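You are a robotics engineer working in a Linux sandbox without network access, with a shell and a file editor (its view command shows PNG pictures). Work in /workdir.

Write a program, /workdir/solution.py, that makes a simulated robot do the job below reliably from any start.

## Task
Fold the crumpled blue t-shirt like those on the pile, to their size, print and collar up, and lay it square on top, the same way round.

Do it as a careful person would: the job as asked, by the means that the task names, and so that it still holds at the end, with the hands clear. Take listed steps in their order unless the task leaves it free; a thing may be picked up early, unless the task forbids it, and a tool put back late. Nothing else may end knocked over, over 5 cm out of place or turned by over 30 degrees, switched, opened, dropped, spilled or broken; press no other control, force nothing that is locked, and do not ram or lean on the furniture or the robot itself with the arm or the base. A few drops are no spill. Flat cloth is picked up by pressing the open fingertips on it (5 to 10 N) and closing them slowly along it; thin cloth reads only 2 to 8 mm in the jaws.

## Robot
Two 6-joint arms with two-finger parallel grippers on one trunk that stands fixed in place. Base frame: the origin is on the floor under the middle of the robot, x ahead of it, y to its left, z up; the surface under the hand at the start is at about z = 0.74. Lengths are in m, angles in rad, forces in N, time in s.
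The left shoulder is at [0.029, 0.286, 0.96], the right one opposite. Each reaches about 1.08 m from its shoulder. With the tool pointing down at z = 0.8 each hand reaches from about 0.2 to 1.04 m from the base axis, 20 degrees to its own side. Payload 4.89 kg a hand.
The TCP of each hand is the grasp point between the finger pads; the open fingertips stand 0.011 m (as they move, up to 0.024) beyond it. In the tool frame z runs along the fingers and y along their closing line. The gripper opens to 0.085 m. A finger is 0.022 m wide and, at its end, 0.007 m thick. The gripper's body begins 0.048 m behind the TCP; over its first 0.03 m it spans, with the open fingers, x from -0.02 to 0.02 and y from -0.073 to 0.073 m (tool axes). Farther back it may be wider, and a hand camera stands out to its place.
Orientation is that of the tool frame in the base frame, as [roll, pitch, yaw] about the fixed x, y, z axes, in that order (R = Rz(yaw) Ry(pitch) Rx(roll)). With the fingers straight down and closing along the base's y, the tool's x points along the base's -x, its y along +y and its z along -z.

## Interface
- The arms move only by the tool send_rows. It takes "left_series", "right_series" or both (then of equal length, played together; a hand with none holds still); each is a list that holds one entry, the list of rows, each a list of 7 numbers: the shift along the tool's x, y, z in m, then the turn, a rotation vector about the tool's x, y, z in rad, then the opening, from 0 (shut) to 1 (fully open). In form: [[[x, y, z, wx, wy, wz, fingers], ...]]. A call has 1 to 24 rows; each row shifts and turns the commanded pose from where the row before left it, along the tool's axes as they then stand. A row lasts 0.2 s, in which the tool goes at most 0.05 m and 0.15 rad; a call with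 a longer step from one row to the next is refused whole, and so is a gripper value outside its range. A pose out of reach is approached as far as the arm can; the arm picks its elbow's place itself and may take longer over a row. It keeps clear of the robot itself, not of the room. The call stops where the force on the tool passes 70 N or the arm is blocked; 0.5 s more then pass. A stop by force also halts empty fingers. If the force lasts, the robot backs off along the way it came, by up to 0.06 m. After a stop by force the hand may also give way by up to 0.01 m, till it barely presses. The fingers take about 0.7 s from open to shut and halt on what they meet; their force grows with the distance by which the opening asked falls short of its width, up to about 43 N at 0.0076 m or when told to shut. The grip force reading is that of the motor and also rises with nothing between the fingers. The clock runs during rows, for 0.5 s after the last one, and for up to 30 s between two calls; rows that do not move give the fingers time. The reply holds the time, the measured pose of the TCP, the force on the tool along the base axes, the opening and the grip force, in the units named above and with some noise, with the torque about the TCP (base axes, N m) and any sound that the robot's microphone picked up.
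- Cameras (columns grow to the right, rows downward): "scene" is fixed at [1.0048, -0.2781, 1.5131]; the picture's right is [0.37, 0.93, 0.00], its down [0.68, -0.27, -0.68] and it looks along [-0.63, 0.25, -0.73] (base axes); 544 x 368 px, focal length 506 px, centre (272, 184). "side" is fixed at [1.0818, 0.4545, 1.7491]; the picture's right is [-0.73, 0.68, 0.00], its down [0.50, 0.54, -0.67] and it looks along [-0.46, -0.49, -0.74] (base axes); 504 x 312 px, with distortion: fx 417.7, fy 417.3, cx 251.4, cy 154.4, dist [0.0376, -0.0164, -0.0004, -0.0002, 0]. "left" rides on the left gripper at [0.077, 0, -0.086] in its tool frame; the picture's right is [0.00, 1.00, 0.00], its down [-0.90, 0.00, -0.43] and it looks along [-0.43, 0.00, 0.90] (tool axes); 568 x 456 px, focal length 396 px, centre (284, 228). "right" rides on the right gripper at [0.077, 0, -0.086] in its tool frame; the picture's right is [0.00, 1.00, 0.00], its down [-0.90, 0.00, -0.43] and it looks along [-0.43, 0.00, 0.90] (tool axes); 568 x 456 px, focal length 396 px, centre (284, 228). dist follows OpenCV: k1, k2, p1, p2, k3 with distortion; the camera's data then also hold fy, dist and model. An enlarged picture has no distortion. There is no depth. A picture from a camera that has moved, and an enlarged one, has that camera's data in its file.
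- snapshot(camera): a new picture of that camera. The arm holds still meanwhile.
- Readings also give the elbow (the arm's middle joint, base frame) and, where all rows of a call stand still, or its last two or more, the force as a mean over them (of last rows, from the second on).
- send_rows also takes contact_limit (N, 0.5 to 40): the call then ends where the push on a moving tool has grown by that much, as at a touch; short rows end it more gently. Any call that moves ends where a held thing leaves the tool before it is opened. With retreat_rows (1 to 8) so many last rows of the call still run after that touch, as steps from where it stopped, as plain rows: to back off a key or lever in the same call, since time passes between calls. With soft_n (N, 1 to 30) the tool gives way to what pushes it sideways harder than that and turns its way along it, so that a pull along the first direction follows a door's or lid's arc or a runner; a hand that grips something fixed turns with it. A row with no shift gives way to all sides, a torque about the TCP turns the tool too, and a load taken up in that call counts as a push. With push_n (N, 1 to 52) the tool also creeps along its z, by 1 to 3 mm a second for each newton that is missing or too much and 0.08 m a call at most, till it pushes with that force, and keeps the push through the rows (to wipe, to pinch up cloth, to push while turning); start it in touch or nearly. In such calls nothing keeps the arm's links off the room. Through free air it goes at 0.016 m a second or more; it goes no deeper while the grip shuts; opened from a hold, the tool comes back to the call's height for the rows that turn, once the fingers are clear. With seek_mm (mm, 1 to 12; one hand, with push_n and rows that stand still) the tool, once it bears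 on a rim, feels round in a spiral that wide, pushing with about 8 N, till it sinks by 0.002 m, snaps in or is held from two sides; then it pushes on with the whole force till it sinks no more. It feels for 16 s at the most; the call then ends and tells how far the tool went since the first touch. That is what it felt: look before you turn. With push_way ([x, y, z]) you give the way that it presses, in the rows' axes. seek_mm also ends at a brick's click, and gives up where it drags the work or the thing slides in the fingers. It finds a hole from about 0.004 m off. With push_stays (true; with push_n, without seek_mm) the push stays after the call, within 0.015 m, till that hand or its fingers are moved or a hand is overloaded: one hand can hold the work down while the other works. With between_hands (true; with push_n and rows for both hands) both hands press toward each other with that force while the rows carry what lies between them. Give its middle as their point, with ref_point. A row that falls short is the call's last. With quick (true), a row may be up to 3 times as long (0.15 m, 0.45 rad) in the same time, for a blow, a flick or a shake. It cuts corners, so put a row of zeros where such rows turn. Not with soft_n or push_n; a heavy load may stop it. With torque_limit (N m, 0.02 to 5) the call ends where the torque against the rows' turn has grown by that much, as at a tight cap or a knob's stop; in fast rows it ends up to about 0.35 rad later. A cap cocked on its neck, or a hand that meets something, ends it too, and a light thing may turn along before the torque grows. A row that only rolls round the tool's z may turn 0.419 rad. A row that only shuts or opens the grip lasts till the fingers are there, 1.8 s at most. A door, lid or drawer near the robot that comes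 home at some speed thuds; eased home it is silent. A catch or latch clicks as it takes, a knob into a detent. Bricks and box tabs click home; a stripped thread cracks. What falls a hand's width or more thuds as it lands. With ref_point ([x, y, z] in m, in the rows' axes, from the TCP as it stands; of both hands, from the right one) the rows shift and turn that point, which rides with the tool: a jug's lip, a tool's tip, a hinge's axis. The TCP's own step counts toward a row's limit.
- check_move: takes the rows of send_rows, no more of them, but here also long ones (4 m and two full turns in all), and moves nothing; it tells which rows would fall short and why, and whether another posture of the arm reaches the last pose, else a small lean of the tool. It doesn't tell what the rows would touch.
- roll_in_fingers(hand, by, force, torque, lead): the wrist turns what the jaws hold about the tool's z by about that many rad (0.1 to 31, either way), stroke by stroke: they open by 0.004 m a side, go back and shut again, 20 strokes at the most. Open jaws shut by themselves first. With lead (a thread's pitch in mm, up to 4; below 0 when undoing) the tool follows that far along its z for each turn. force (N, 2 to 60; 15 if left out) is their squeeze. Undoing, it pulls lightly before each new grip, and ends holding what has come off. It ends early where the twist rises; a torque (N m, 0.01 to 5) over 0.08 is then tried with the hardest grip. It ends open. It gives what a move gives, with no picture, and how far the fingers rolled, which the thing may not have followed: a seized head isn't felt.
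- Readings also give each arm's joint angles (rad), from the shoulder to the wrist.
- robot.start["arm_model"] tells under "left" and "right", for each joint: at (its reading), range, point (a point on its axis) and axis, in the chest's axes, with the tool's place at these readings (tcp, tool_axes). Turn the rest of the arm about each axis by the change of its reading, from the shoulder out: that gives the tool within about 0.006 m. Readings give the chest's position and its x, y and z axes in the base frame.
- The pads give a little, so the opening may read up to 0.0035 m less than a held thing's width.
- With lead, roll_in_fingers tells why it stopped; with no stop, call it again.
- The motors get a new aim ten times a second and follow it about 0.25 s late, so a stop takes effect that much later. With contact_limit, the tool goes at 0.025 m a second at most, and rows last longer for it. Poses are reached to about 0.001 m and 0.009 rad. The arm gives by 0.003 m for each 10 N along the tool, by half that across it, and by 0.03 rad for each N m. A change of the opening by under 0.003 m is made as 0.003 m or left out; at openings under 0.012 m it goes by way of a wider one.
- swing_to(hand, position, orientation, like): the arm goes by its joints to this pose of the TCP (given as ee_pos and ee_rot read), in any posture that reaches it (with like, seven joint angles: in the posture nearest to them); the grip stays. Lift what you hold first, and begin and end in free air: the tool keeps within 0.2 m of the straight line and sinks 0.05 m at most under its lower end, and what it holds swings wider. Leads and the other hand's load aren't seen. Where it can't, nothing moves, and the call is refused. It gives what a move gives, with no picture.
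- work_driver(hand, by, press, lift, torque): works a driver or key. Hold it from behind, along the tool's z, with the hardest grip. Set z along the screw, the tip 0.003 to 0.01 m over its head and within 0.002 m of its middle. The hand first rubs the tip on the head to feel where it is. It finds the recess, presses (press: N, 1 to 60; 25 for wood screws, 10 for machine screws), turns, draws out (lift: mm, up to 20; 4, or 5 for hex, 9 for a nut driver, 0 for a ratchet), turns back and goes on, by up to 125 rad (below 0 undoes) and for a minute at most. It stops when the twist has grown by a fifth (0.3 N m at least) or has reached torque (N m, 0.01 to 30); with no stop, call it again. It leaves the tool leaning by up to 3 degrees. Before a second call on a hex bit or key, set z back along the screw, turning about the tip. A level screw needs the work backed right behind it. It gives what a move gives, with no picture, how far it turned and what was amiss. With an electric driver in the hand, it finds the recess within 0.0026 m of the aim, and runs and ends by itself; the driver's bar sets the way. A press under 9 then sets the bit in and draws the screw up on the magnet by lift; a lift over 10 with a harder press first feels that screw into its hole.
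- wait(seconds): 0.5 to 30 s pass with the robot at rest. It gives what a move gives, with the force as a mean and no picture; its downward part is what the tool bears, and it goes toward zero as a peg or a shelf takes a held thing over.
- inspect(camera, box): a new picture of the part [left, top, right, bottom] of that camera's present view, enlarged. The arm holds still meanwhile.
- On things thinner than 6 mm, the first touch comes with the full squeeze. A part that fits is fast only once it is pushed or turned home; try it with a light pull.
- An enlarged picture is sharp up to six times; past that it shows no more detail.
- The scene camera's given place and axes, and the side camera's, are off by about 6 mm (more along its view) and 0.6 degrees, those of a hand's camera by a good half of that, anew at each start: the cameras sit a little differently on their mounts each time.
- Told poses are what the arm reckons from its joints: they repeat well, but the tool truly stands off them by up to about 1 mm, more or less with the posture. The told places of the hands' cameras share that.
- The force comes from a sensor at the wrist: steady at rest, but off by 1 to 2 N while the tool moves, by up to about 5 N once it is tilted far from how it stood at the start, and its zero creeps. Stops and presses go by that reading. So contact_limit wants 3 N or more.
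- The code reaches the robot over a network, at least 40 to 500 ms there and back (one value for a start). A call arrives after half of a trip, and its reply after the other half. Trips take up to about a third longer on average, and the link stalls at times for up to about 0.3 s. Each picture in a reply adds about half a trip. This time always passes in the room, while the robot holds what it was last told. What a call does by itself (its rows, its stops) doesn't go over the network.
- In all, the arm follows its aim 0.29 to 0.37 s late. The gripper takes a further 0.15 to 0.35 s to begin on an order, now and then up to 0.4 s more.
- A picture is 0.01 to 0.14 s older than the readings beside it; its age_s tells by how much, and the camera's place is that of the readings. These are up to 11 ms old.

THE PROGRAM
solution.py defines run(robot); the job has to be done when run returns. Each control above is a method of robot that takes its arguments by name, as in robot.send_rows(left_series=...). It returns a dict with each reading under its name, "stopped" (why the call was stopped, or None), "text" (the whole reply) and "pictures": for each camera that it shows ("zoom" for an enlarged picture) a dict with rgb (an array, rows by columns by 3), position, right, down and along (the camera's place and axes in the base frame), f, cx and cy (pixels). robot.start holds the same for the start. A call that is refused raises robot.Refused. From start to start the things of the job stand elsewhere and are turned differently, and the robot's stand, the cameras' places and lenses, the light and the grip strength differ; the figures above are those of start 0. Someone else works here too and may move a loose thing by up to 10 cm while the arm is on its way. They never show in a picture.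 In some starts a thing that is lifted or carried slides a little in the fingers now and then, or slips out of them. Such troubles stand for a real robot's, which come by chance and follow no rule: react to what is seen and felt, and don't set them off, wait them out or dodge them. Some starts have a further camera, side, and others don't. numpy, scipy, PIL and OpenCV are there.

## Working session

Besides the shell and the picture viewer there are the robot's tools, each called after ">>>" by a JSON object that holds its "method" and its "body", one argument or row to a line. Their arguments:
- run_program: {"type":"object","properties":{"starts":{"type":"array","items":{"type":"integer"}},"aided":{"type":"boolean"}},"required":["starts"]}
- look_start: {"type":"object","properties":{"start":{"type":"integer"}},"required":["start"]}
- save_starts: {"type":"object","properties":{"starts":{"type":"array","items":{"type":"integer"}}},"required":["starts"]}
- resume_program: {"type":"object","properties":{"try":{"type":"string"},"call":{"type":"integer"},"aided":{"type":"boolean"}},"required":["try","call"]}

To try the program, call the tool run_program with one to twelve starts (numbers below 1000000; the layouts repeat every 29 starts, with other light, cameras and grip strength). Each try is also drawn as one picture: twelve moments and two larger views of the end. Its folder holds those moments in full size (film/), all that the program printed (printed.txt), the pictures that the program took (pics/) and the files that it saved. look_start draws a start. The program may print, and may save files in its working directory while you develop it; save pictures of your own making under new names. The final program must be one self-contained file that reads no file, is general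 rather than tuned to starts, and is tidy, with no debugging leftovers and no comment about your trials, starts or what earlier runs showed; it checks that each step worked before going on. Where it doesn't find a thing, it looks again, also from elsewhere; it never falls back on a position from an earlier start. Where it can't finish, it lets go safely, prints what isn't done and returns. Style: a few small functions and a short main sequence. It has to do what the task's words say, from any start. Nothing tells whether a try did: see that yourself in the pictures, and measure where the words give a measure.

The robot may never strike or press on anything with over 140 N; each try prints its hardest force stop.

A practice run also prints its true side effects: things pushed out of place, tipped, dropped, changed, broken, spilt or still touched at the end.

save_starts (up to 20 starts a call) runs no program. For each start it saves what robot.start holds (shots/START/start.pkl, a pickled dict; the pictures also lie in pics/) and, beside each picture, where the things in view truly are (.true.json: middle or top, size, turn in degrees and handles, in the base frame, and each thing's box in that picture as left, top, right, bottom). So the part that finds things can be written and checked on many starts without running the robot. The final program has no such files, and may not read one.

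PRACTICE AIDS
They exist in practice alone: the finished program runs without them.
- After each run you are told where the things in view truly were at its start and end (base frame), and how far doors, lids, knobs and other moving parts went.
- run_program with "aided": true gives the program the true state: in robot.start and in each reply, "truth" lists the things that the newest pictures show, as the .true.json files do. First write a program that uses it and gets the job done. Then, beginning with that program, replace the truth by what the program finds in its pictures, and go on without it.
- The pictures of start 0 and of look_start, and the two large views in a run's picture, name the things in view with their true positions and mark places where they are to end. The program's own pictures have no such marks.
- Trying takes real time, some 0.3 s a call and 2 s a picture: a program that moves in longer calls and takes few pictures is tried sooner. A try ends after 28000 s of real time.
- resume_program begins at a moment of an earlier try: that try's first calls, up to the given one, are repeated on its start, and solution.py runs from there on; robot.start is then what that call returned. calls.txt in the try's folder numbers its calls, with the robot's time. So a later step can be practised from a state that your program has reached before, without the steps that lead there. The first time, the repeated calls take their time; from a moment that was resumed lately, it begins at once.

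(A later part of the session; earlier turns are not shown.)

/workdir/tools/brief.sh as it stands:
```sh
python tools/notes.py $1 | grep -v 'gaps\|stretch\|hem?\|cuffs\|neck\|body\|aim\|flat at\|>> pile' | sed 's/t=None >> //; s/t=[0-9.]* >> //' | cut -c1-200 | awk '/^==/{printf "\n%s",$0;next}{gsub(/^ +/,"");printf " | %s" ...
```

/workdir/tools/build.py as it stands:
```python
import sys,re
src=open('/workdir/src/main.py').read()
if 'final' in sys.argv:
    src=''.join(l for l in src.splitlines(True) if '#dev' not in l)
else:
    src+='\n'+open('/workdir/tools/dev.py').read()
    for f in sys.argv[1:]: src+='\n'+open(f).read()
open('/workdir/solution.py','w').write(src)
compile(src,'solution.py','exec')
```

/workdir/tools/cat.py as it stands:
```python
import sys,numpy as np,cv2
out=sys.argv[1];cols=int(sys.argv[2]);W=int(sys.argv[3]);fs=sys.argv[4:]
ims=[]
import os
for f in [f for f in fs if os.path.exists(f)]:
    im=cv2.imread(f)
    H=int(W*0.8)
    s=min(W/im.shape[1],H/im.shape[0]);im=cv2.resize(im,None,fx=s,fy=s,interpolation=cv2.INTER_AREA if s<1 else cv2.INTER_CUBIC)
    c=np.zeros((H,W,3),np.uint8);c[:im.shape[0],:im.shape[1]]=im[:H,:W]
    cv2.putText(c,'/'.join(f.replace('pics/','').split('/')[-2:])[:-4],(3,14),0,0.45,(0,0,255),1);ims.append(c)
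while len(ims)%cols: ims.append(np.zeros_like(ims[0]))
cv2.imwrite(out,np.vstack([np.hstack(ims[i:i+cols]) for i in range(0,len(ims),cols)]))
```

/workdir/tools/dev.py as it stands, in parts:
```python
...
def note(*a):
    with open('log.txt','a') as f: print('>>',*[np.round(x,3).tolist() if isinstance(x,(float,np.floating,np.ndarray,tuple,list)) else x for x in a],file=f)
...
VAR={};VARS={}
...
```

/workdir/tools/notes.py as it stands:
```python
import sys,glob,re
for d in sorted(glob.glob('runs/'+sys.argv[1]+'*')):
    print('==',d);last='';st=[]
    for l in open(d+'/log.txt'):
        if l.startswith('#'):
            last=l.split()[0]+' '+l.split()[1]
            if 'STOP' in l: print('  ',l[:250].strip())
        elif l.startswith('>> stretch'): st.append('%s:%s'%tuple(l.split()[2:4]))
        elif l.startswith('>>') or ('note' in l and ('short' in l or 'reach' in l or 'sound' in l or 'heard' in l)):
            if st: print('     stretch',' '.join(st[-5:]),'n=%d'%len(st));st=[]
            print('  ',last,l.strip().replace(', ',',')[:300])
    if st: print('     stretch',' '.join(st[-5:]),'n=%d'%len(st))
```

View /workdir/view/a.png

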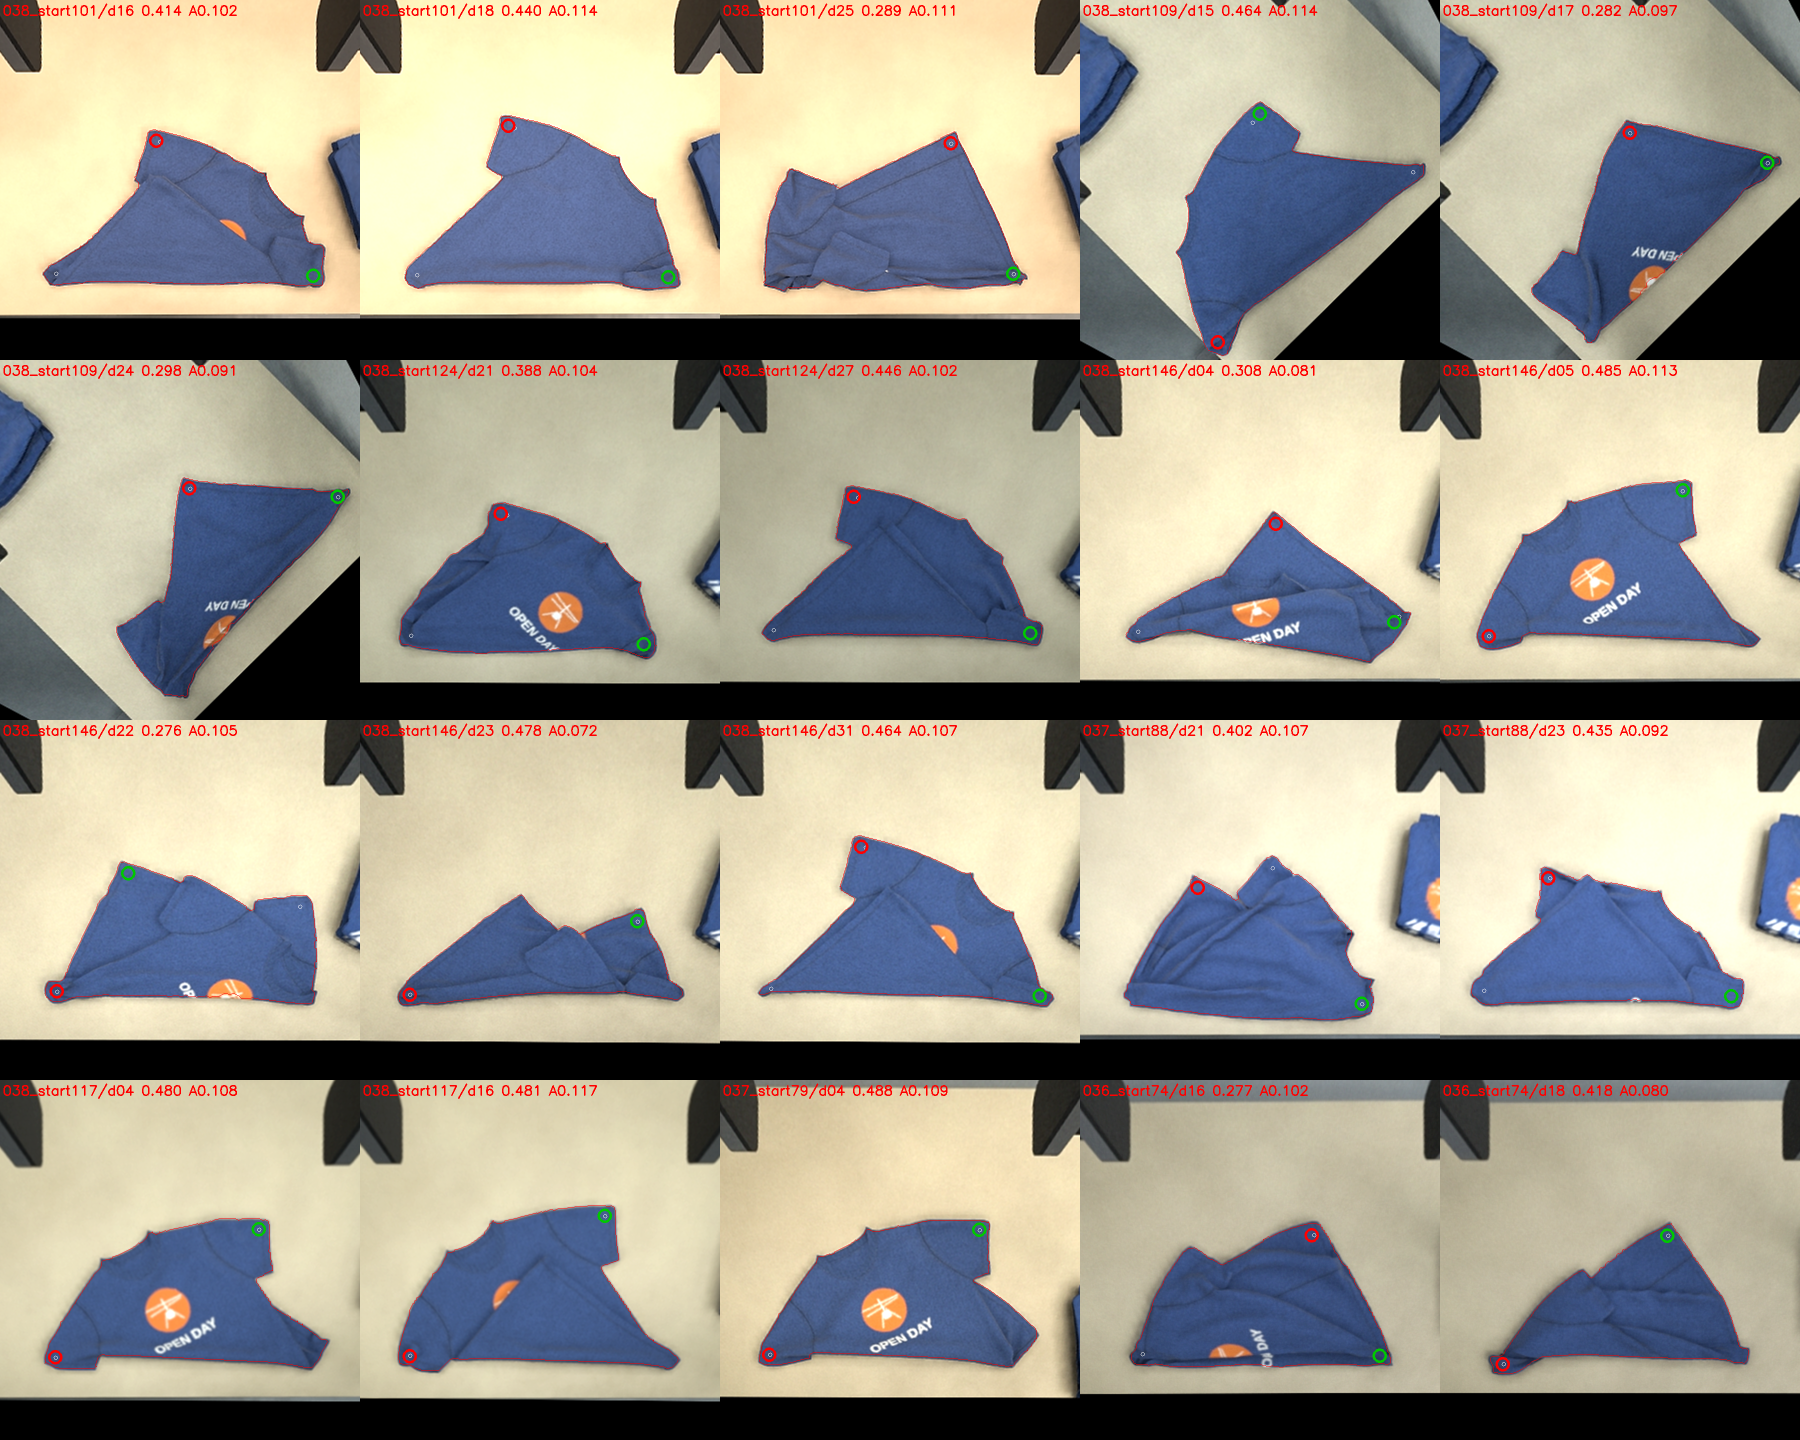

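```bash
cd /workdir; cat > src/vf.py <<'E'
VAR.update(snap=0); VARS=[dict(fail='strip'),dict(fail='packet'),dict(fail='final')]
ATTEMPTS=5
_require=require
def require(c,t,kind=Setback):
    key={'the sides are not folded straight':'strip','the shirt is not folded neatly':'packet','the shirt does not lie square on the pile':'final'}.get(str(t))
    if key and not c: VAR['fail']=None
    if key and VAR.get('fail')==key: VAR['fail']=None; note('FORCED'); c=False
    _require(c,t,kind)
E
python tools/build.py src/vf.py
```

```text
(no output)
```

>>> {"method": "run_program", "body": {
  "starts": [147,148,149,150,151,152,153,154,155,156,157,159]
}}

```text
start 147: the program ran to its end; ended at 543 s after 254 calls; force stops 0; side effects: none; picture: runs/044_start147/film.png
truly, at the start (base frame, m): blue t-shirt middle [0.439, 0.058, 0.766], its own corners (two of the hem, then the upper outer ends) [[0.38, 0.057, 0.746], [0.422, 0.091, 0.742], [0.436, 0.023, 0.741], [0.492, 0.194, 0.747]], the middle of its top edge [0.491, 0.079, 0.742], 20% lying open; folded blue t-shirt middle [0.537, -0.309, 0.771], turned -87.0 degrees; folded blue t-shirt middle [0.536, -0.315, 0.75], turned -90.0 degrees
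truly, at the end (base frame, m): blue t-shirt middle [0.537, -0.309, 0.794], its own corners (two of the hem, then the upper outer ends) [[0.662, -0.275, 0.798], [0.662, -0.347, 0.792], [0.545, -0.379, 0.79], [0.512, -0.222, 0.791]], the middle of its top edge [0.651, -0.309, 0.798], 28% lying open
the shirt does not lie square on the pile
the fingers missed the cloth

start 148: the program ran to its end; ended at 845 s after 357 calls; force stops 0; side effects: none; picture: runs/044_start148/film.png
truly, at the start (base frame, m): blue t-shirt middle [0.562, 0.18, 0.766], its own corners (two of the hem, then the upper outer ends) [[0.504, 0.168, 0.746], [0.538, 0.209, 0.742], [0.566, 0.146, 0.741], [0.588, 0.324, 0.747]], the middle of its top edge [0.609, 0.211, 0.742], 20% lying open; folded blue t-shirt middle [0.678, -0.175, 0.771], turned -64.0 degrees; folded blue t-shirt middle [0.68, -0.183, 0.75], turned -67.0 degrees
truly, at the end (base frame, m): blue t-shirt middle [0.667, -0.186, 0.795], its own corners (two of the hem, then the upper outer ends) [[0.762, -0.094, 0.794], [0.809, -0.185, 0.792], [0.697, -0.172, 0.786], [0.564, -0.143, 0.793]], the middle of its top edge [0.773, -0.139, 0.794], 28% lying open
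the shirt does not lie square on the pile
the shirt does not lie flat
the fingers missed the cloth

start 149: the program ran to its end; ended at 745 s after 320 calls; force stops 0; side effects: none; picture: runs/044_start149/film.png
truly, at the start (base frame, m): blue t-shirt middle [0.645, -0.037, 0.766], its own corners (two of the hem, then the upper outer ends) [[0.585, -0.035, 0.746], [0.629, -0.004, 0.742], [0.64, -0.072, 0.741], [0.704, 0.096, 0.747]], the middle of its top edge [0.697, -0.019, 0.742], 20% lying open; folded blue t-shirt middle [0.675, -0.423, 0.771], turned -106.0 degrees; folded blue t-shirt middle [0.671, -0.432, 0.75], turned -109.0 degrees
truly, at the end (base frame, m): blue t-shirt middle [0.667, -0.418, 0.796], its own corners (two of the hem, then the upper outer ends) [[0.787, -0.396, 0.788], [0.753, -0.519, 0.795], [0.608, -0.506, 0.791], [0.71, -0.337, 0.782]], the middle of its top edge [0.78, -0.442, 0.785], 26% lying open
the shirt is not folded neatly
the shirt does not hang loose
the shirt lies face up

start 150: the program ran to its end; ended at 605 s after 277 calls; force stops 0; side effects: none; picture: runs/044_start150/film.png
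truly, at the start (base frame, m): blue t-shirt middle [0.635, 0.08, 0.766], its own corners (two of the hem, then the upper outer ends) [[0.575, 0.071, 0.746], [0.613, 0.11, 0.742], [0.636, 0.045, 0.741], [0.67, 0.222, 0.747]], the middle of its top edge [0.683, 0.107, 0.742], 21% lying open; folded blue t-shirt middle [0.733, -0.302, 0.771], turned -120.0 degrees; folded blue t-shirt middle [0.728, -0.303, 0.75], turned -122.0 degrees
truly, at the end (base frame, m): blue t-shirt middle [0.734, -0.301, 0.794], its own corners (two of the hem, then the upper outer ends) [[0.869, -0.342, 0.788], [0.81, -0.417, 0.787], [0.697, -0.37, 0.791], [0.74, -0.213, 0.79]], the middle of its top edge [0.824, -0.358, 0.792], 30% lying open
the shirt does not lie square on the pile

start 151: the program ran to its end; ended at 899 s after 385 calls; force stops 0; side effects: none; picture: runs/044_start151/film.png
truly, at the start (base frame, m): blue t-shirt middle [0.716, -0.032, 0.766], its own corners (two of the hem, then the upper outer ends) [[0.656, -0.035, 0.746], [0.697, 0.0, 0.742], [0.713, -0.067, 0.741], [0.765, 0.105, 0.747]], the middle of its top edge [0.767, -0.01, 0.742], 20% lying open; folded blue t-shirt middle [0.839, -0.382, 0.771], turned -114.0 degrees; folded blue t-shirt middle [0.834, -0.383, 0.75], turned -117.0 degrees
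truly, at the end (base frame, m): blue t-shirt middle [0.83, -0.388, 0.795], its own corners (two of the hem, then the upper outer ends) [[0.984, -0.384, 0.79], [0.885, -0.493, 0.8], [0.794, -0.488, 0.767], [0.823, -0.355, 0.788]], the middle of its top edge [0.931, -0.429, 0.797], 28% lying open
the shirt does not lie square on the pile
the shirt is not folded neatly

start 152: the program ran to its end; ended at 913 s after 424 calls; force stops 0; side effects: none; picture: runs/044_start152/film.png
truly, at the start (base frame, m): blue t-shirt middle [0.572, 0.017, 0.766], its own corners (two of the hem, then the upper outer ends) [[0.52, -0.011, 0.746], [0.542, 0.038, 0.742], [0.585, -0.015, 0.741], [0.557, 0.163, 0.747]], the middle of its top edge [0.609, 0.06, 0.742], 21% lying open; folded blue t-shirt middle [0.695, -0.347, 0.771], turned -61.0 degrees; folded blue t-shirt middle [0.698, -0.355, 0.75], turned -63.0 degrees
truly, at the end (base frame, m): blue t-shirt middle [0.563, 0.075, 0.751], its own corners (two of the hem, then the upper outer ends) [[0.702, 0.023, 0.754], [0.506, -0.193, 0.742], [0.743, -0.05, 0.746], [0.46, 0.343, 0.748]], the middle of its top edge [0.537, 0.121, 0.742], 39% lying open
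the sides are not folded straight
the shirt is not folded neatly
the shirt does not lie flat
the shirt does not lie flat
the shirt does not lie flat
not done: the shirt does not lie neatly folded on the pile

start 153: the program ran to its end; ended at 1091 s after 421 calls; force stops 0; side effects: none; picture: runs/044_start153/film.png
truly, at the start (base frame, m): blue t-shirt middle [0.711, 0.141, 0.766], its own corners (two of the hem, then the upper outer ends) [[0.659, 0.11, 0.746], [0.679, 0.16, 0.742], [0.725, 0.109, 0.741], [0.69, 0.285, 0.747]], the middle of its top edge [0.745, 0.184, 0.742], 20% lying open; folded blue t-shirt middle [0.733, -0.336, 0.771], turned -114.0 degrees; folded blue t-shirt middle [0.728, -0.338, 0.75], turned -117.0 degrees
truly, at the end (base frame, m): blue t-shirt middle [0.712, -0.333, 0.795], its own corners (two of the hem, then the upper outer ends) [[0.851, -0.349, 0.798], [0.796, -0.423, 0.796], [0.753, -0.335, 0.788], [0.71, -0.242, 0.792]], the middle of its top edge [0.806, -0.394, 0.791], 28% lying open
the shirt does not lie square on the pile
the fingers missed the cloth
the fingers missed the cloth
the shirt is not folded neatly

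start 154: the program ran to its end; ended at 630 s after 247 calls; force stops 0; side effects: none; picture: runs/044_start154/film.png
truly, at the start (base frame, m): blue t-shirt middle [0.648, -0.204, 0.766], its own corners (two of the hem, then the upper outer ends) [[0.599, -0.238, 0.746], [0.615, -0.186, 0.742], [0.665, -0.235, 0.741], [0.617, -0.061, 0.747]], the middle of its top edge [0.68, -0.158, 0.742], 21% lying open; folded blue t-shirt middle [0.725, -0.483, 0.771], turned -62.0 degrees; folded blue t-shirt middle [0.728, -0.49, 0.75], turned -65.0 degrees
truly, at the end (base frame, m): blue t-shirt middle [0.711, -0.492, 0.795], its own corners (two of the hem, then the upper outer ends) [[0.816, -0.407, 0.782], [0.831, -0.512, 0.802], [0.75, -0.563, 0.79], [0.614, -0.448, 0.791]], the middle of its top edge [0.814, -0.447, 0.796], 26% lying open
the shirt is not folded neatly

start 155: the program ran to its end; ended at 658 s after 312 calls; force stops 0; side effects: none; picture: runs/044_start155/film.png
truly, at the start (base frame, m): blue t-shirt middle [0.573, 0.104, 0.766], its own corners (two of the hem, then the upper outer ends) [[0.514, 0.098, 0.746], [0.553, 0.135, 0.742], [0.573, 0.069, 0.741], [0.614, 0.244, 0.747]], the middle of its top edge [0.623, 0.129, 0.742], 21% lying open; folded blue t-shirt middle [0.675, -0.277, 0.771], turned -60.0 degrees; folded blue t-shirt middle [0.677, -0.285, 0.75], turned -63.0 degrees
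truly, at the end (base frame, m): blue t-shirt middle [0.665, -0.282, 0.795], its own corners (two of the hem, then the upper outer ends) [[0.755, -0.182, 0.795], [0.792, -0.256, 0.793], [0.698, -0.344, 0.79], [0.674, -0.247, 0.786]], the middle of its top edge [0.758, -0.227, 0.79], 28% lying open
the shirt is not folded neatly
the shirt does not hang loose
the shirt lies face up

start 156: the program ran to its end; ended at 802 s after 367 calls; force stops 0; side effects: none; picture: runs/044_start156/film.png
truly, at the start (base frame, m): blue t-shirt middle [0.621, -0.065, 0.766], its own corners (two of the hem, then the upper outer ends) [[0.562, -0.066, 0.746], [0.604, -0.032, 0.742], [0.618, -0.1, 0.741], [0.674, 0.071, 0.747]], the middle of its top edge [0.673, -0.045, 0.742], 20% lying open; folded blue t-shirt middle [0.665, -0.344, 0.771], turned -101.0 degrees; folded blue t-shirt middle [0.662, -0.358, 0.75], turned -103.0 degrees
truly, at the end (base frame, m): blue t-shirt middle [0.651, -0.338, 0.795], its own corners (two of the hem, then the upper outer ends) [[0.763, -0.348, 0.786], [0.747, -0.429, 0.795], [0.556, -0.406, 0.798], [0.677, -0.229, 0.786]], the middle of its top edge [0.774, -0.361, 0.791], 28% lying open
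the shirt is not folded neatly
the shirt does not hang loose
the shirt does not lie flat

start 157: the program ran to its end; ended at 859 s after 425 calls; force stops 0; side effects: none; picture: runs/044_start157/film.png
truly, at the start (base frame, m): blue t-shirt middle [0.528, 0.049, 0.766], its own corners (two of the hem, then the upper outer ends) [[0.47, 0.035, 0.746], [0.504, 0.077, 0.742], [0.533, 0.015, 0.741], [0.55, 0.194, 0.747]], the middle of its top edge [0.574, 0.081, 0.742], 20% lying open; folded blue t-shirt middle [0.544, -0.306, 0.771], turned -78.0 degrees; folded blue t-shirt middle [0.546, -0.307, 0.75], turned -81.0 degrees
truly, at the end (base frame, m): blue t-shirt middle [0.47, 0.173, 0.758], its own corners (two of the hem, then the upper outer ends) [[0.465, 0.402, 0.759], [0.426, 0.297, 0.766], [0.416, -0.065, 0.747], [0.423, 0.321, 0.753]], the middle of its top edge [0.557, 0.098, 0.745], 31% lying open; folded blue t-shirt middle [0.544, -0.306, 0.771], turned -78.0 degrees; folded blue t-shirt middle [0.546, -0.307, 0.75], turned -81.0 degrees
the sides are not folded straight
the sides are not folded straight
the sides are not folded straight
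the shirt does not lie flat
the shirt does not lie flat
not done: the shirt does not lie neatly folded on the pile

start 159: the program ran to its end; ended at 858 s after 384 calls; force stops 0; side effects: none; picture: runs/044_start159/film.png
truly, at the start (base frame, m): blue t-shirt middle [0.649, 0.317, 0.766], its own corners (two of the hem, then the upper outer ends) [[0.589, 0.319, 0.746], [0.633, 0.35, 0.742], [0.644, 0.282, 0.741], [0.709, 0.45, 0.747]], the middle of its top edge [0.702, 0.335, 0.742], 20% lying open; folded blue t-shirt middle [0.67, -0.111, 0.771], turned -71.0 degrees; folded blue t-shirt middle [0.672, -0.114, 0.75], turned -74.0 degrees
truly, at the end (base frame, m): blue t-shirt middle [0.644, -0.114, 0.793], its own corners (two of the hem, then the upper outer ends) [[0.776, -0.091, 0.795], [0.778, -0.172, 0.783], [0.697, -0.121, 0.787], [0.574, -0.046, 0.789]], the middle of its top edge [0.749, -0.104, 0.794], 28% lying open
the sides are not folded straight
the shirt does not lie flat
the shirt does not lie flat
```

```bash
cd /workdir; sh tools/brief.sh 044 | sed 's/ | #[0-9]* site [^|]*//g; s/ | #[0-9]* aside [^|]*//g; s/ | >> layout [0-9]*//; s/SETBACK Setback//g; s/#[0-9]* //g' | cut -c1-2600
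```

```text
== runs/044_start147 {'snap': 0,'fail': 'final'}| aside [0.0,0.01] 0.0 | misfit 0.0 0.0 | hem out 0.055 | hem out 0.06 | strip 0.477 0.194 0.205 0.179 -3.063 | packet 0.23 0.192 0.202 0.941 | neat [-0.005,-0.005,-0.004,-0.002] 0.895 0.904 54.5 [-0.035,0.003] | stand [0.0,0.0] | packet 0.23 0.192 0.202 0.943 | neat [-0.005,-0.005,-0.004,-0.002] 0.901 0.901 54.6 [-0.034,0.003] | neat [0.004,0.013,0.005,-0.001] 0.859 0.902 53.86 [-0.031,0.001] | FORCED | ('the shirt does not lie square on the pile') | loosen 4.4| MISS | slant 0.3 0.008 0.065 | slant 0.386 -0.045 0.019 | misfit 0.0 0.0 | hem out 0.066 | hem out 0.058 | strip 0.479 0.195 0.203 0.186 -1.657 | packet 0.233 0.196 0.201 0.953 | neat [-0.003,-0.003,-0.004,-0.003] 0.931 0.87 51.88 [-0.039,0.001] | stand [0.0,0.0] | packet 0.231 0.196 0.201 0.958 | neat [-0.004,-0.004,-0.004,-0.003] 0.936 0.87 51.84 [-0.038,0.001] | neat [0.004,0.013,0.005,0.001] 0.903 0.894 52.64 [-0.031,0.001]
== runs/044_start148 {'snap': 0,'fail': 'final'}| aside [0.03,0.05] 0.0 | slant 0.349 0.035 0.145 | misfit 0.0 0.0 | hem out 0.048 | catch 3.5 | hem out 0.076 | strip 0.487 0.198 0.21 0.187 -1.474 | packet 0.24 0.203 0.212 0.923 | neat [0.002,0.002,0.0,0.006] 0.882 0.87 51.86 [-0.048,-0.001] | stand [0.0,0.0] | packet 0.24 0.202 0.212 0.924 | neat [0.002,0.002,0.002,0.004] 0.886 0.87 51.74 [-0.048,-0.001] | neat [0.004,0.017,0.011,0.009] 0.851 0.896 50.34 [-0.042,-0.004] | FORCED | ('the shirt does not lie square on the pile') | loosen 7.2| slant 0.362 -0.025 0.005 | misfit 29.68 0.0 | misfit 24.04 0.0 | misfit 38.08 0.0 | misfit 21.36 0.0 | ('the shirt does not lie flat')| MISS| slant 0.323 -0.022 -0.0 | misfit 0.0 0.0 | hem out 0.063 | hem out 0.069 | strip 0.483 0.197 0.207 0.19 -4.003 | packet 0.234 0.197 0.204 0.94 | neat [-0.002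,-0.002,-0.002,-0.002] 0.912 0.818 52.12 [-0.036,-0.001] | stand [0.0,0.0] | packet 0.233 0.197 0.204 0.942 | neat [-0.002,-0.002,-0.002,-0.002] 0.912 0.823 52.44 [-0.035,-0.001] | neat [0.004,0.004,0.009,-0.002] 0.871 0.899 53.92 [-0.033,-0.006]
== runs/044_start149 {'snap': 0,'fail': 'packet'}| aside [0.0,0.01] 0.0 | misfit 0.0 0.0 | hem out 0.057 | hem out 0.028 | catch 4.4 | strip 0.483 0.207 0.216 0.199 -2.938 | packet 0.246 0.211 0.221 0.932 | neat [0.003,0.003,0.007,0.005] 0.913 0.873 56.28 [-0.05,-0.003] | FORCED | ('the shirt is not folded neatly')| loosen 7.9| ('the shirt does not hang loose')| loosen 10.8| slant 0.356 0.013 0.097 | misfit 0.0 0.0 | ('the shirt lies face up')| aside [0.0,0.01] 0.0 | slant 0.361 -0.069 -0.002 | misfit 0.08 0.0 | hem out 0.067 | hem out 0.055 | strip 0.483 0.196 0.21 0.18 -6.137 | packet 0.236 0.197 0.212 0.929 | neat [-0.001,-0.001,0.002,0.002] 0.863 0.814 50.48 [-0.032,0.013] | stand [-0.08,0.0] | slid [0.016,-0.001] | packet 0.235 0.197 0.211 0.93 | neat [0.002,0.002,0.0,0.002] 0.867 0.819 50.4 [-0.032,0.013] | neat [0.005,0.006,0.004,-0.003] 0.878 0.82 48.6 [-0.03,0.01] | back [-0.003,0.0] -12.2
== runs/044_start150 {'snap': 0,'fail': 'final'}| aside [0.02,0.03] 0.0 | slant 0.336 0.01 0.128 | misfit 0.0 0.0 | hem out 0.062 | hem out 0.07 | strip 0.487 0.208 0.217 0.196 -0.719 | packet 0.232 0.212 0.222 0.941 | neat [-0.004,-0.004,0.004,0.009] 0.901 0.865 52.66 [-0.035,-0.002] | stand [-0.07,0.0] | slid [0.01,-0.002] | packet 0.231 0.212 0.221 0.942 | neat [-0.001,-0.001,0.002,0.008] 0.905 0.855 52.74 [-0.035,-0.002] | neat [0.004,0.009,0.01,0.006] 0.856 0.881 50.42 [-0.033,-0.004] | FORCED | back [-0.008,0.002] -35.154 | ('the shirt does not lie square on the pile') | loosen 3.6| slant 0.346 -0.072 -0.007 | misfit 0.0 0.0 | hem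 out 0.063 | hem out 0.076 | strip 0.488 0.208 0.216 0.199 2.682 | packet 0.238 0.208 0.212 0.96 | neat [0.003,0.003,0.002,0.001] 0.943 0.899 55.66 [-0.042,0.004] | stand [-0.07,0.0] | slid [0.014,-0.003] | packet 0.239 0.208 0.212 0.956 | neat [0.003,0.003,0.001,0.001] 0.939 0.898 55.36 [-0.042,0.004] | neat [0.004,0.013,0.013,0.008] 0.871 0.919 54.16 [-0.039,0.002] | back [-0.009,0.001] -37.569
== runs/044_start151 {'snap': 0,'fail': 'final'}| aside [0.0,0.05] 0.0 | slant 0.293 0.033 0.088 | misfit 0.0 0.0 | hem out 0.059 | hem out 0.059 | strip 0.487 0.203 0.213 0.184 -2.418 | packet 0.231 0.205 0.212 0.941 | neat [-0.003,-0.003,0.004,0.002] 0.912 0.875 50.26 [-0.039,0.007] | stand [-0.19,0.0] | slid [0.011,-0.002] | packet 0.231 0.205 0.212 0.942 | neat [0.001,0.001,0.004,0.001] 0.911 0.884 50.12 [-0.039,0.007] | neat [0.003,0.008,0.009,0.004] 0.863 0.882 49.38 [-0.041,0.002] | FORCED | back [-0.008,-0.006] -21.801 | ('the shirt does not lie square on the pile') | loosen 4.4| slant 0.33 -0.006 -0.001 | misfit 0.0 0.0 | hem out 0.05 | catch 2.9 | hem out 0.082 | strip 0.475 0.21 0.223 0.202 1.989 | packet 0.233 0.211 0.224 0.946 | neat [-0.001,-0.001,0.005,0.009] 0.913 0.848 47.08 [-0.038,0.024] | ('the shirt is not folded neatly')| loosen 6.4| slant 0.382 -0.009 0.001 | misfit 4.72 0.0 | hem out 0.046 | catch 5.3 | hem out 0.057 | strip 0.468 0.201 0.217 0.188 10.005 | packet 0.24 0.204 0.212 0.917 | neat [0.003,0.003,0.002,0.0] 0.888 0.909 53.32 [-0.047,0.009] | stand [-0.2,-0.0] | slid [0.013,-0.0] | packet 0.24 0.204 0.212 0.918 | neat [0.004,0.004,0.004,0.001] 0.886 0.904 53.6 [-0.047,0.009] | neat [0.003,0.02,0.008,0.006] 0.845 0.864 52.36 [-0.042,0.013] | back [-0.01,0.011] -27.051
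== runs/044_start152 {'snap': 0,'fail': 'strip'}| aside [0.0,0.06] 0.0 | misfit 0.0 0.0 | hem out 0.064 | hem out 0.059 | strip 0.482 0.202 0.208 0.193 -4.066 | FORCED | ('the sides are not folded straight')| aside [0.03,0.05] 0.0 | slant 0.337 -0.003 0.002 | misfit 0.0 0.0 | hem out 0.063 | hem out 0.076 | strip 0.485 0.209 0.226 0.203 -3.139 | packet 0.257 0.232 0.259 0.871 | neat [0.009,0.009,0.02,0.031] 0.812 0.724 40.72 [-0.04,-0.013] | ('the shirt is not folded neatly')| loosen 4.9| slant 0.398 -0.057 0.008 | misfit 49.28 2.36 | misfit 16.08 0.16 | ('the shirt does not lie flat')| aside [0.03,0.05] 0.0 | slant 0.356 0.006 0.106 | slant 0.279 -0.041 0.047 | ('the shirt does not lie flat')| aside [0.03,0.05] 0.0 | slant 0.323 0.005 0.105 | slant 0.241 -0.027 0.02 | ('the shirt does not lie flat')
== runs/044_start153 {'snap': 0,'fail': 'final'}| aside [0.02,0.03] 0.0 | slant 0.29 -0.052 0.031 | misfit 0.0 0.0 | hem out 0.062 | hem out 0.062 | strip 0.479 0.199 0.212 0.189 -2.089 | packet 0.246 0.205 0.212 0.909 | neat [0.006,0.006,0.004,0.002] 0.886 0.918 56.34 [-0.046,0.006] | stand [-0.16,0.06] | slid [0.021,-0.004] | packet 0.246 0.205 0.212 0.91 | neat [0.007,0.007,0.005,0.003] 0.885 0.905 56.28 [-0.046,0.006] | neat [0.004,0.012,0.009,0.015] 0.849 0.925 53.84 [-0.043,0.005] | FORCED | back [0.003,0.013] -26.565 | ('the shirt does not lie square on the pile') | loosen 4.0| MISS | MISS | slant 0.304 0.027 0.088 | misfit 0.0 0.0 | hem out 0.07 | hem out 0.063 | strip 0.477 0.193 0.202 0.182 0.633 | packet 0.235 0.194 0.209 0.954 | neat [0.001,0.001,0.005,-0.002] 0.905 0.8 52.48 [-0.041,0.0] | ('the shirt is not folded neatly')| loosen 3.6| slant 0.383 -0.057 0.011 | misfit 0.0 0.0 | hem out 0.054 | hem out 0.056 | strip 0.477 0.194 0.203 0.182 -1.459 | packet 0.233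 0.201 0.208 0.93 | neat [-0.0,-0.0,0.002,0.001] 0.903 0.889 57.3 [-0.037,0.008] | stand [-0.15,0.06] | slid [0.022,-0.005] | packet 0.233 0.201 0.206 0.927 | neat [0.001,0.001,0.002,0.001] 0.908 0.885 57.06 [-0.037,0.008] | neat [0.004,0.004,0.016,0.003] 0.882 0.932 52.6 [-0.039,0.004] | back [0.006,0.015] -30.619
== runs/044_start154 {'snap': 0,'fail': 'packet'}| aside [0.0,0.0] 0.0 | slant 0.329 0.002 0.091 | misfit 0.0 0.0 | hem out 0.062 | hem out 0.057 | strip 0.479 0.197 0.205 0.191 -1.518 | packet 0.245 0.201 0.21 0.932 | neat [0.003,0.003,0.0,0.001] 0.892 0.909 56.8 [-0.046,0.003] | FORCED | ('the shirt is not folded neatly')| loosen 4.8| slant 0.358 -0.011 0.065 | misfit 1.4 0.0 | hem out 0.063 | hem out 0.07 | strip 0.472 0.193 0.205 0.186 3.155 | packet 0.235 0.197 0.203 0.948 | neat [-0.003,-0.003,-0.003,-0.004] 0.925 0.808 50.74 [-0.044,0.006] | stand [-0.0,0.04] | slid [0.004,-0.012] | packet 0.237 0.197 0.203 0.942 | neat [-0.001,-0.001,-0.002,-0.003] 0.917 0.809 50.78 [-0.044,0.006] | neat [0.004,0.013,-0.001,0.004] 0.864 0.877 52.56 [-0.037,0.01] | back [0.003,0.003] 23.405
== runs/044_start155 {'snap': 0,'fail': 'packet'}| aside [0.0,0.06] 0.0 | misfit 0.0 0.0 | hem out 0.062 | hem out 0.073 | strip 0.48 0.198 0.207 0.194 -2.398 | packet 0.24 0.206 0.21 0.966 | neat [0.001,0.001,0.002,0.001] 0.946 0.836 51.1 [-0.048,-0.0] | FORCED | ('the shirt is not folded neatly')| loosen 6.7| ('the shirt does not hang loose')| loosen 7.3| slant 0.358 -0.044 0.039 | misfit 1.64 0.0 | ('the shirt lies face up')| aside [0.0,0.06] 0.0 | slant 0.355 -0.048 0.084 | misfit 0.0 0.0 | hem out 0.068 | hem out 0.059 | strip 0.474 0.2 0.206 0.187 -2.428 | packet 0.238 0.196 0.205 0.942 | neat [0.0,0.0,-0.001,-0.0] 0.902 0.911 56.26 [-0.041,0.005] | stand [0.0,0.0] | packet 0.238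 0.196 0.205 0.942 | neat [0.0,0.0,-0.001,-0.0] 0.901 0.905 56.42 [-0.041,0.005] | neat [0.003,0.009,0.001,0.001] 0.891 0.862 53.66 [-0.035,0.007]
== runs/044_start156 {'snap': 0,'fail': 'packet'}| aside [0.0,0.05] 0.0 | slant 0.353 0.013 0.137 | misfit 0.0 0.0 | hem out 0.071 | hem out 0.063 | strip 0.489 0.207 0.214 0.2 -0.956 | packet 0.238 0.21 0.214 0.932 | neat [0.0,0.0,0.003,0.003] 0.916 0.885 54.4 [-0.044,0.007] | FORCED | ('the shirt is not folded neatly')| loosen 6.5| ('the shirt does not hang loose')| loosen 8.6| slant 0.326 -0.058 0.015 | misfit 58.08 0.0 | misfit 32.72 0.0 | misfit 51.4 0.0 | misfit 49.32 0.0 | ('the shirt does not lie flat')| aside [0.0,0.05] 0.0 | slant 0.341 -0.021 0.008 | misfit 0.0 0.0 | hem out 0.069 | hem out 0.055 | strip 0.483 0.207 0.218 0.198 -2.889 | packet 0.234 0.213 0.23 0.898 | neat [-0.002,-0.002,0.01,0.013] 0.843 0.809 43.46 [-0.03,0.009] | stand [-0.01,0.0] | packet 0.234 0.213 0.228 0.899 | neat [-0.002,-0.002,0.01,0.011] 0.851 0.81 43.58 [-0.03,0.009] | neat [0.003,-0.003,0.01,0.011] 0.875 0.845 46.14 [-0.027,0.012]
== runs/044_start157 {'snap': 0,'fail': 'strip'}| aside [0.0,0.0] 0.0 | slant 0.305 0.036 0.102 | misfit 0.0 0.0 | hem out 0.056 | hem out 0.066 | strip 0.485 0.198 0.204 0.192 -1.044 | FORCED | ('the sides are not folded straight')| aside [0.0,0.0] 0.0 | slant 0.321 -0.008 0.01 | misfit 0.0 0.0 | hem out 0.051 | hem out 0.072 | strip 0.478 0.223 0.233 0.207 -1.465 | ('the sides are not folded straight')| aside [0.0,0.01] 0.0 | slant 0.34 -0.004 0.005 | misfit 0.0 0.0 | hem out 0.065 | hem out 0.069 | strip 0.476 0.226 0.236 0.214 3.277 | ('the sides are not folded straight')| aside [0.0,0.0] 0.0 | slant 0.338 0.009 0.023 | slant 0.342 0.003 0.02 | ('the shirt does not lie flat')| aside [0.0,0.0] 0.0 | slant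 0.348 -0.0 0.027 | slant 0.307 0.003 0.066 | ('the shirt does not lie flat')
== runs/044_start159 {'snap': 0,'fail': 'strip'}| aside [0.0,0.04] 0.0 | slant 0.347 0.016 0.139 | misfit 0.0 0.0 | hem out 0.044 | catch 3.9 | hem out 0.068 | strip 0.485 0.211 0.222 0.199 -1.33 | FORCED | ('the sides are not folded straight')| aside [0.0,0.04] 0.0 | slant 0.353 -0.033 0.015 | slant 0.377 -0.061 0.008 | ('the shirt does not lie flat')| loosen 3.9| slant 0.345 0.003 0.016 | slant 0.328 -0.005 0.01 | ('the shirt does not lie flat')| aside [0.0,0.04] 0.0 | slant 0.371 -0.062 0.008 | misfit 0.0 0.0 | hem out 0.043 | catch 3.3 | hem out 0.071 | strip 0.477 0.201 0.208 0.192 -1.55 | packet 0.236 0.202 0.209 0.937 | neat [0.002,0.002,0.001,0.001] 0.909 0.916 55.18 [-0.041,0.003] | stand [0.0,0.0] | packet 0.234 0.202 0.208 0.942 | neat [0.001,0.001,0.0,0.001] 0.916 0.912 54.94 [-0.041,0.003] | neat [0.004,0.022,0.012,0.003] 0.842 0.875 48.06 [-0.035,0.007] | back [-0.017,-0.015] 6.34 | back [0.016,0.003] -0.0
```

```bash
cd /workdir; fs=""; for s in 147 148 150 151 153; do fs="$fs $(ls runs/044_start$s/d*_final.png | head -1)"; done; for s in 147 148 149 150 151 153 154 155 156 159; do fs="$fs $(ls runs/044_start$s/d*_final.png | tail -1)"; done; python tools/cat.py view/a.png 5 390 $fs; python tools/cat.py view/b.png 6 320 $(ls runs/044_start157/d*.png | grep -v pile | sed -n '11,46p')
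```

```text
(no output)
```

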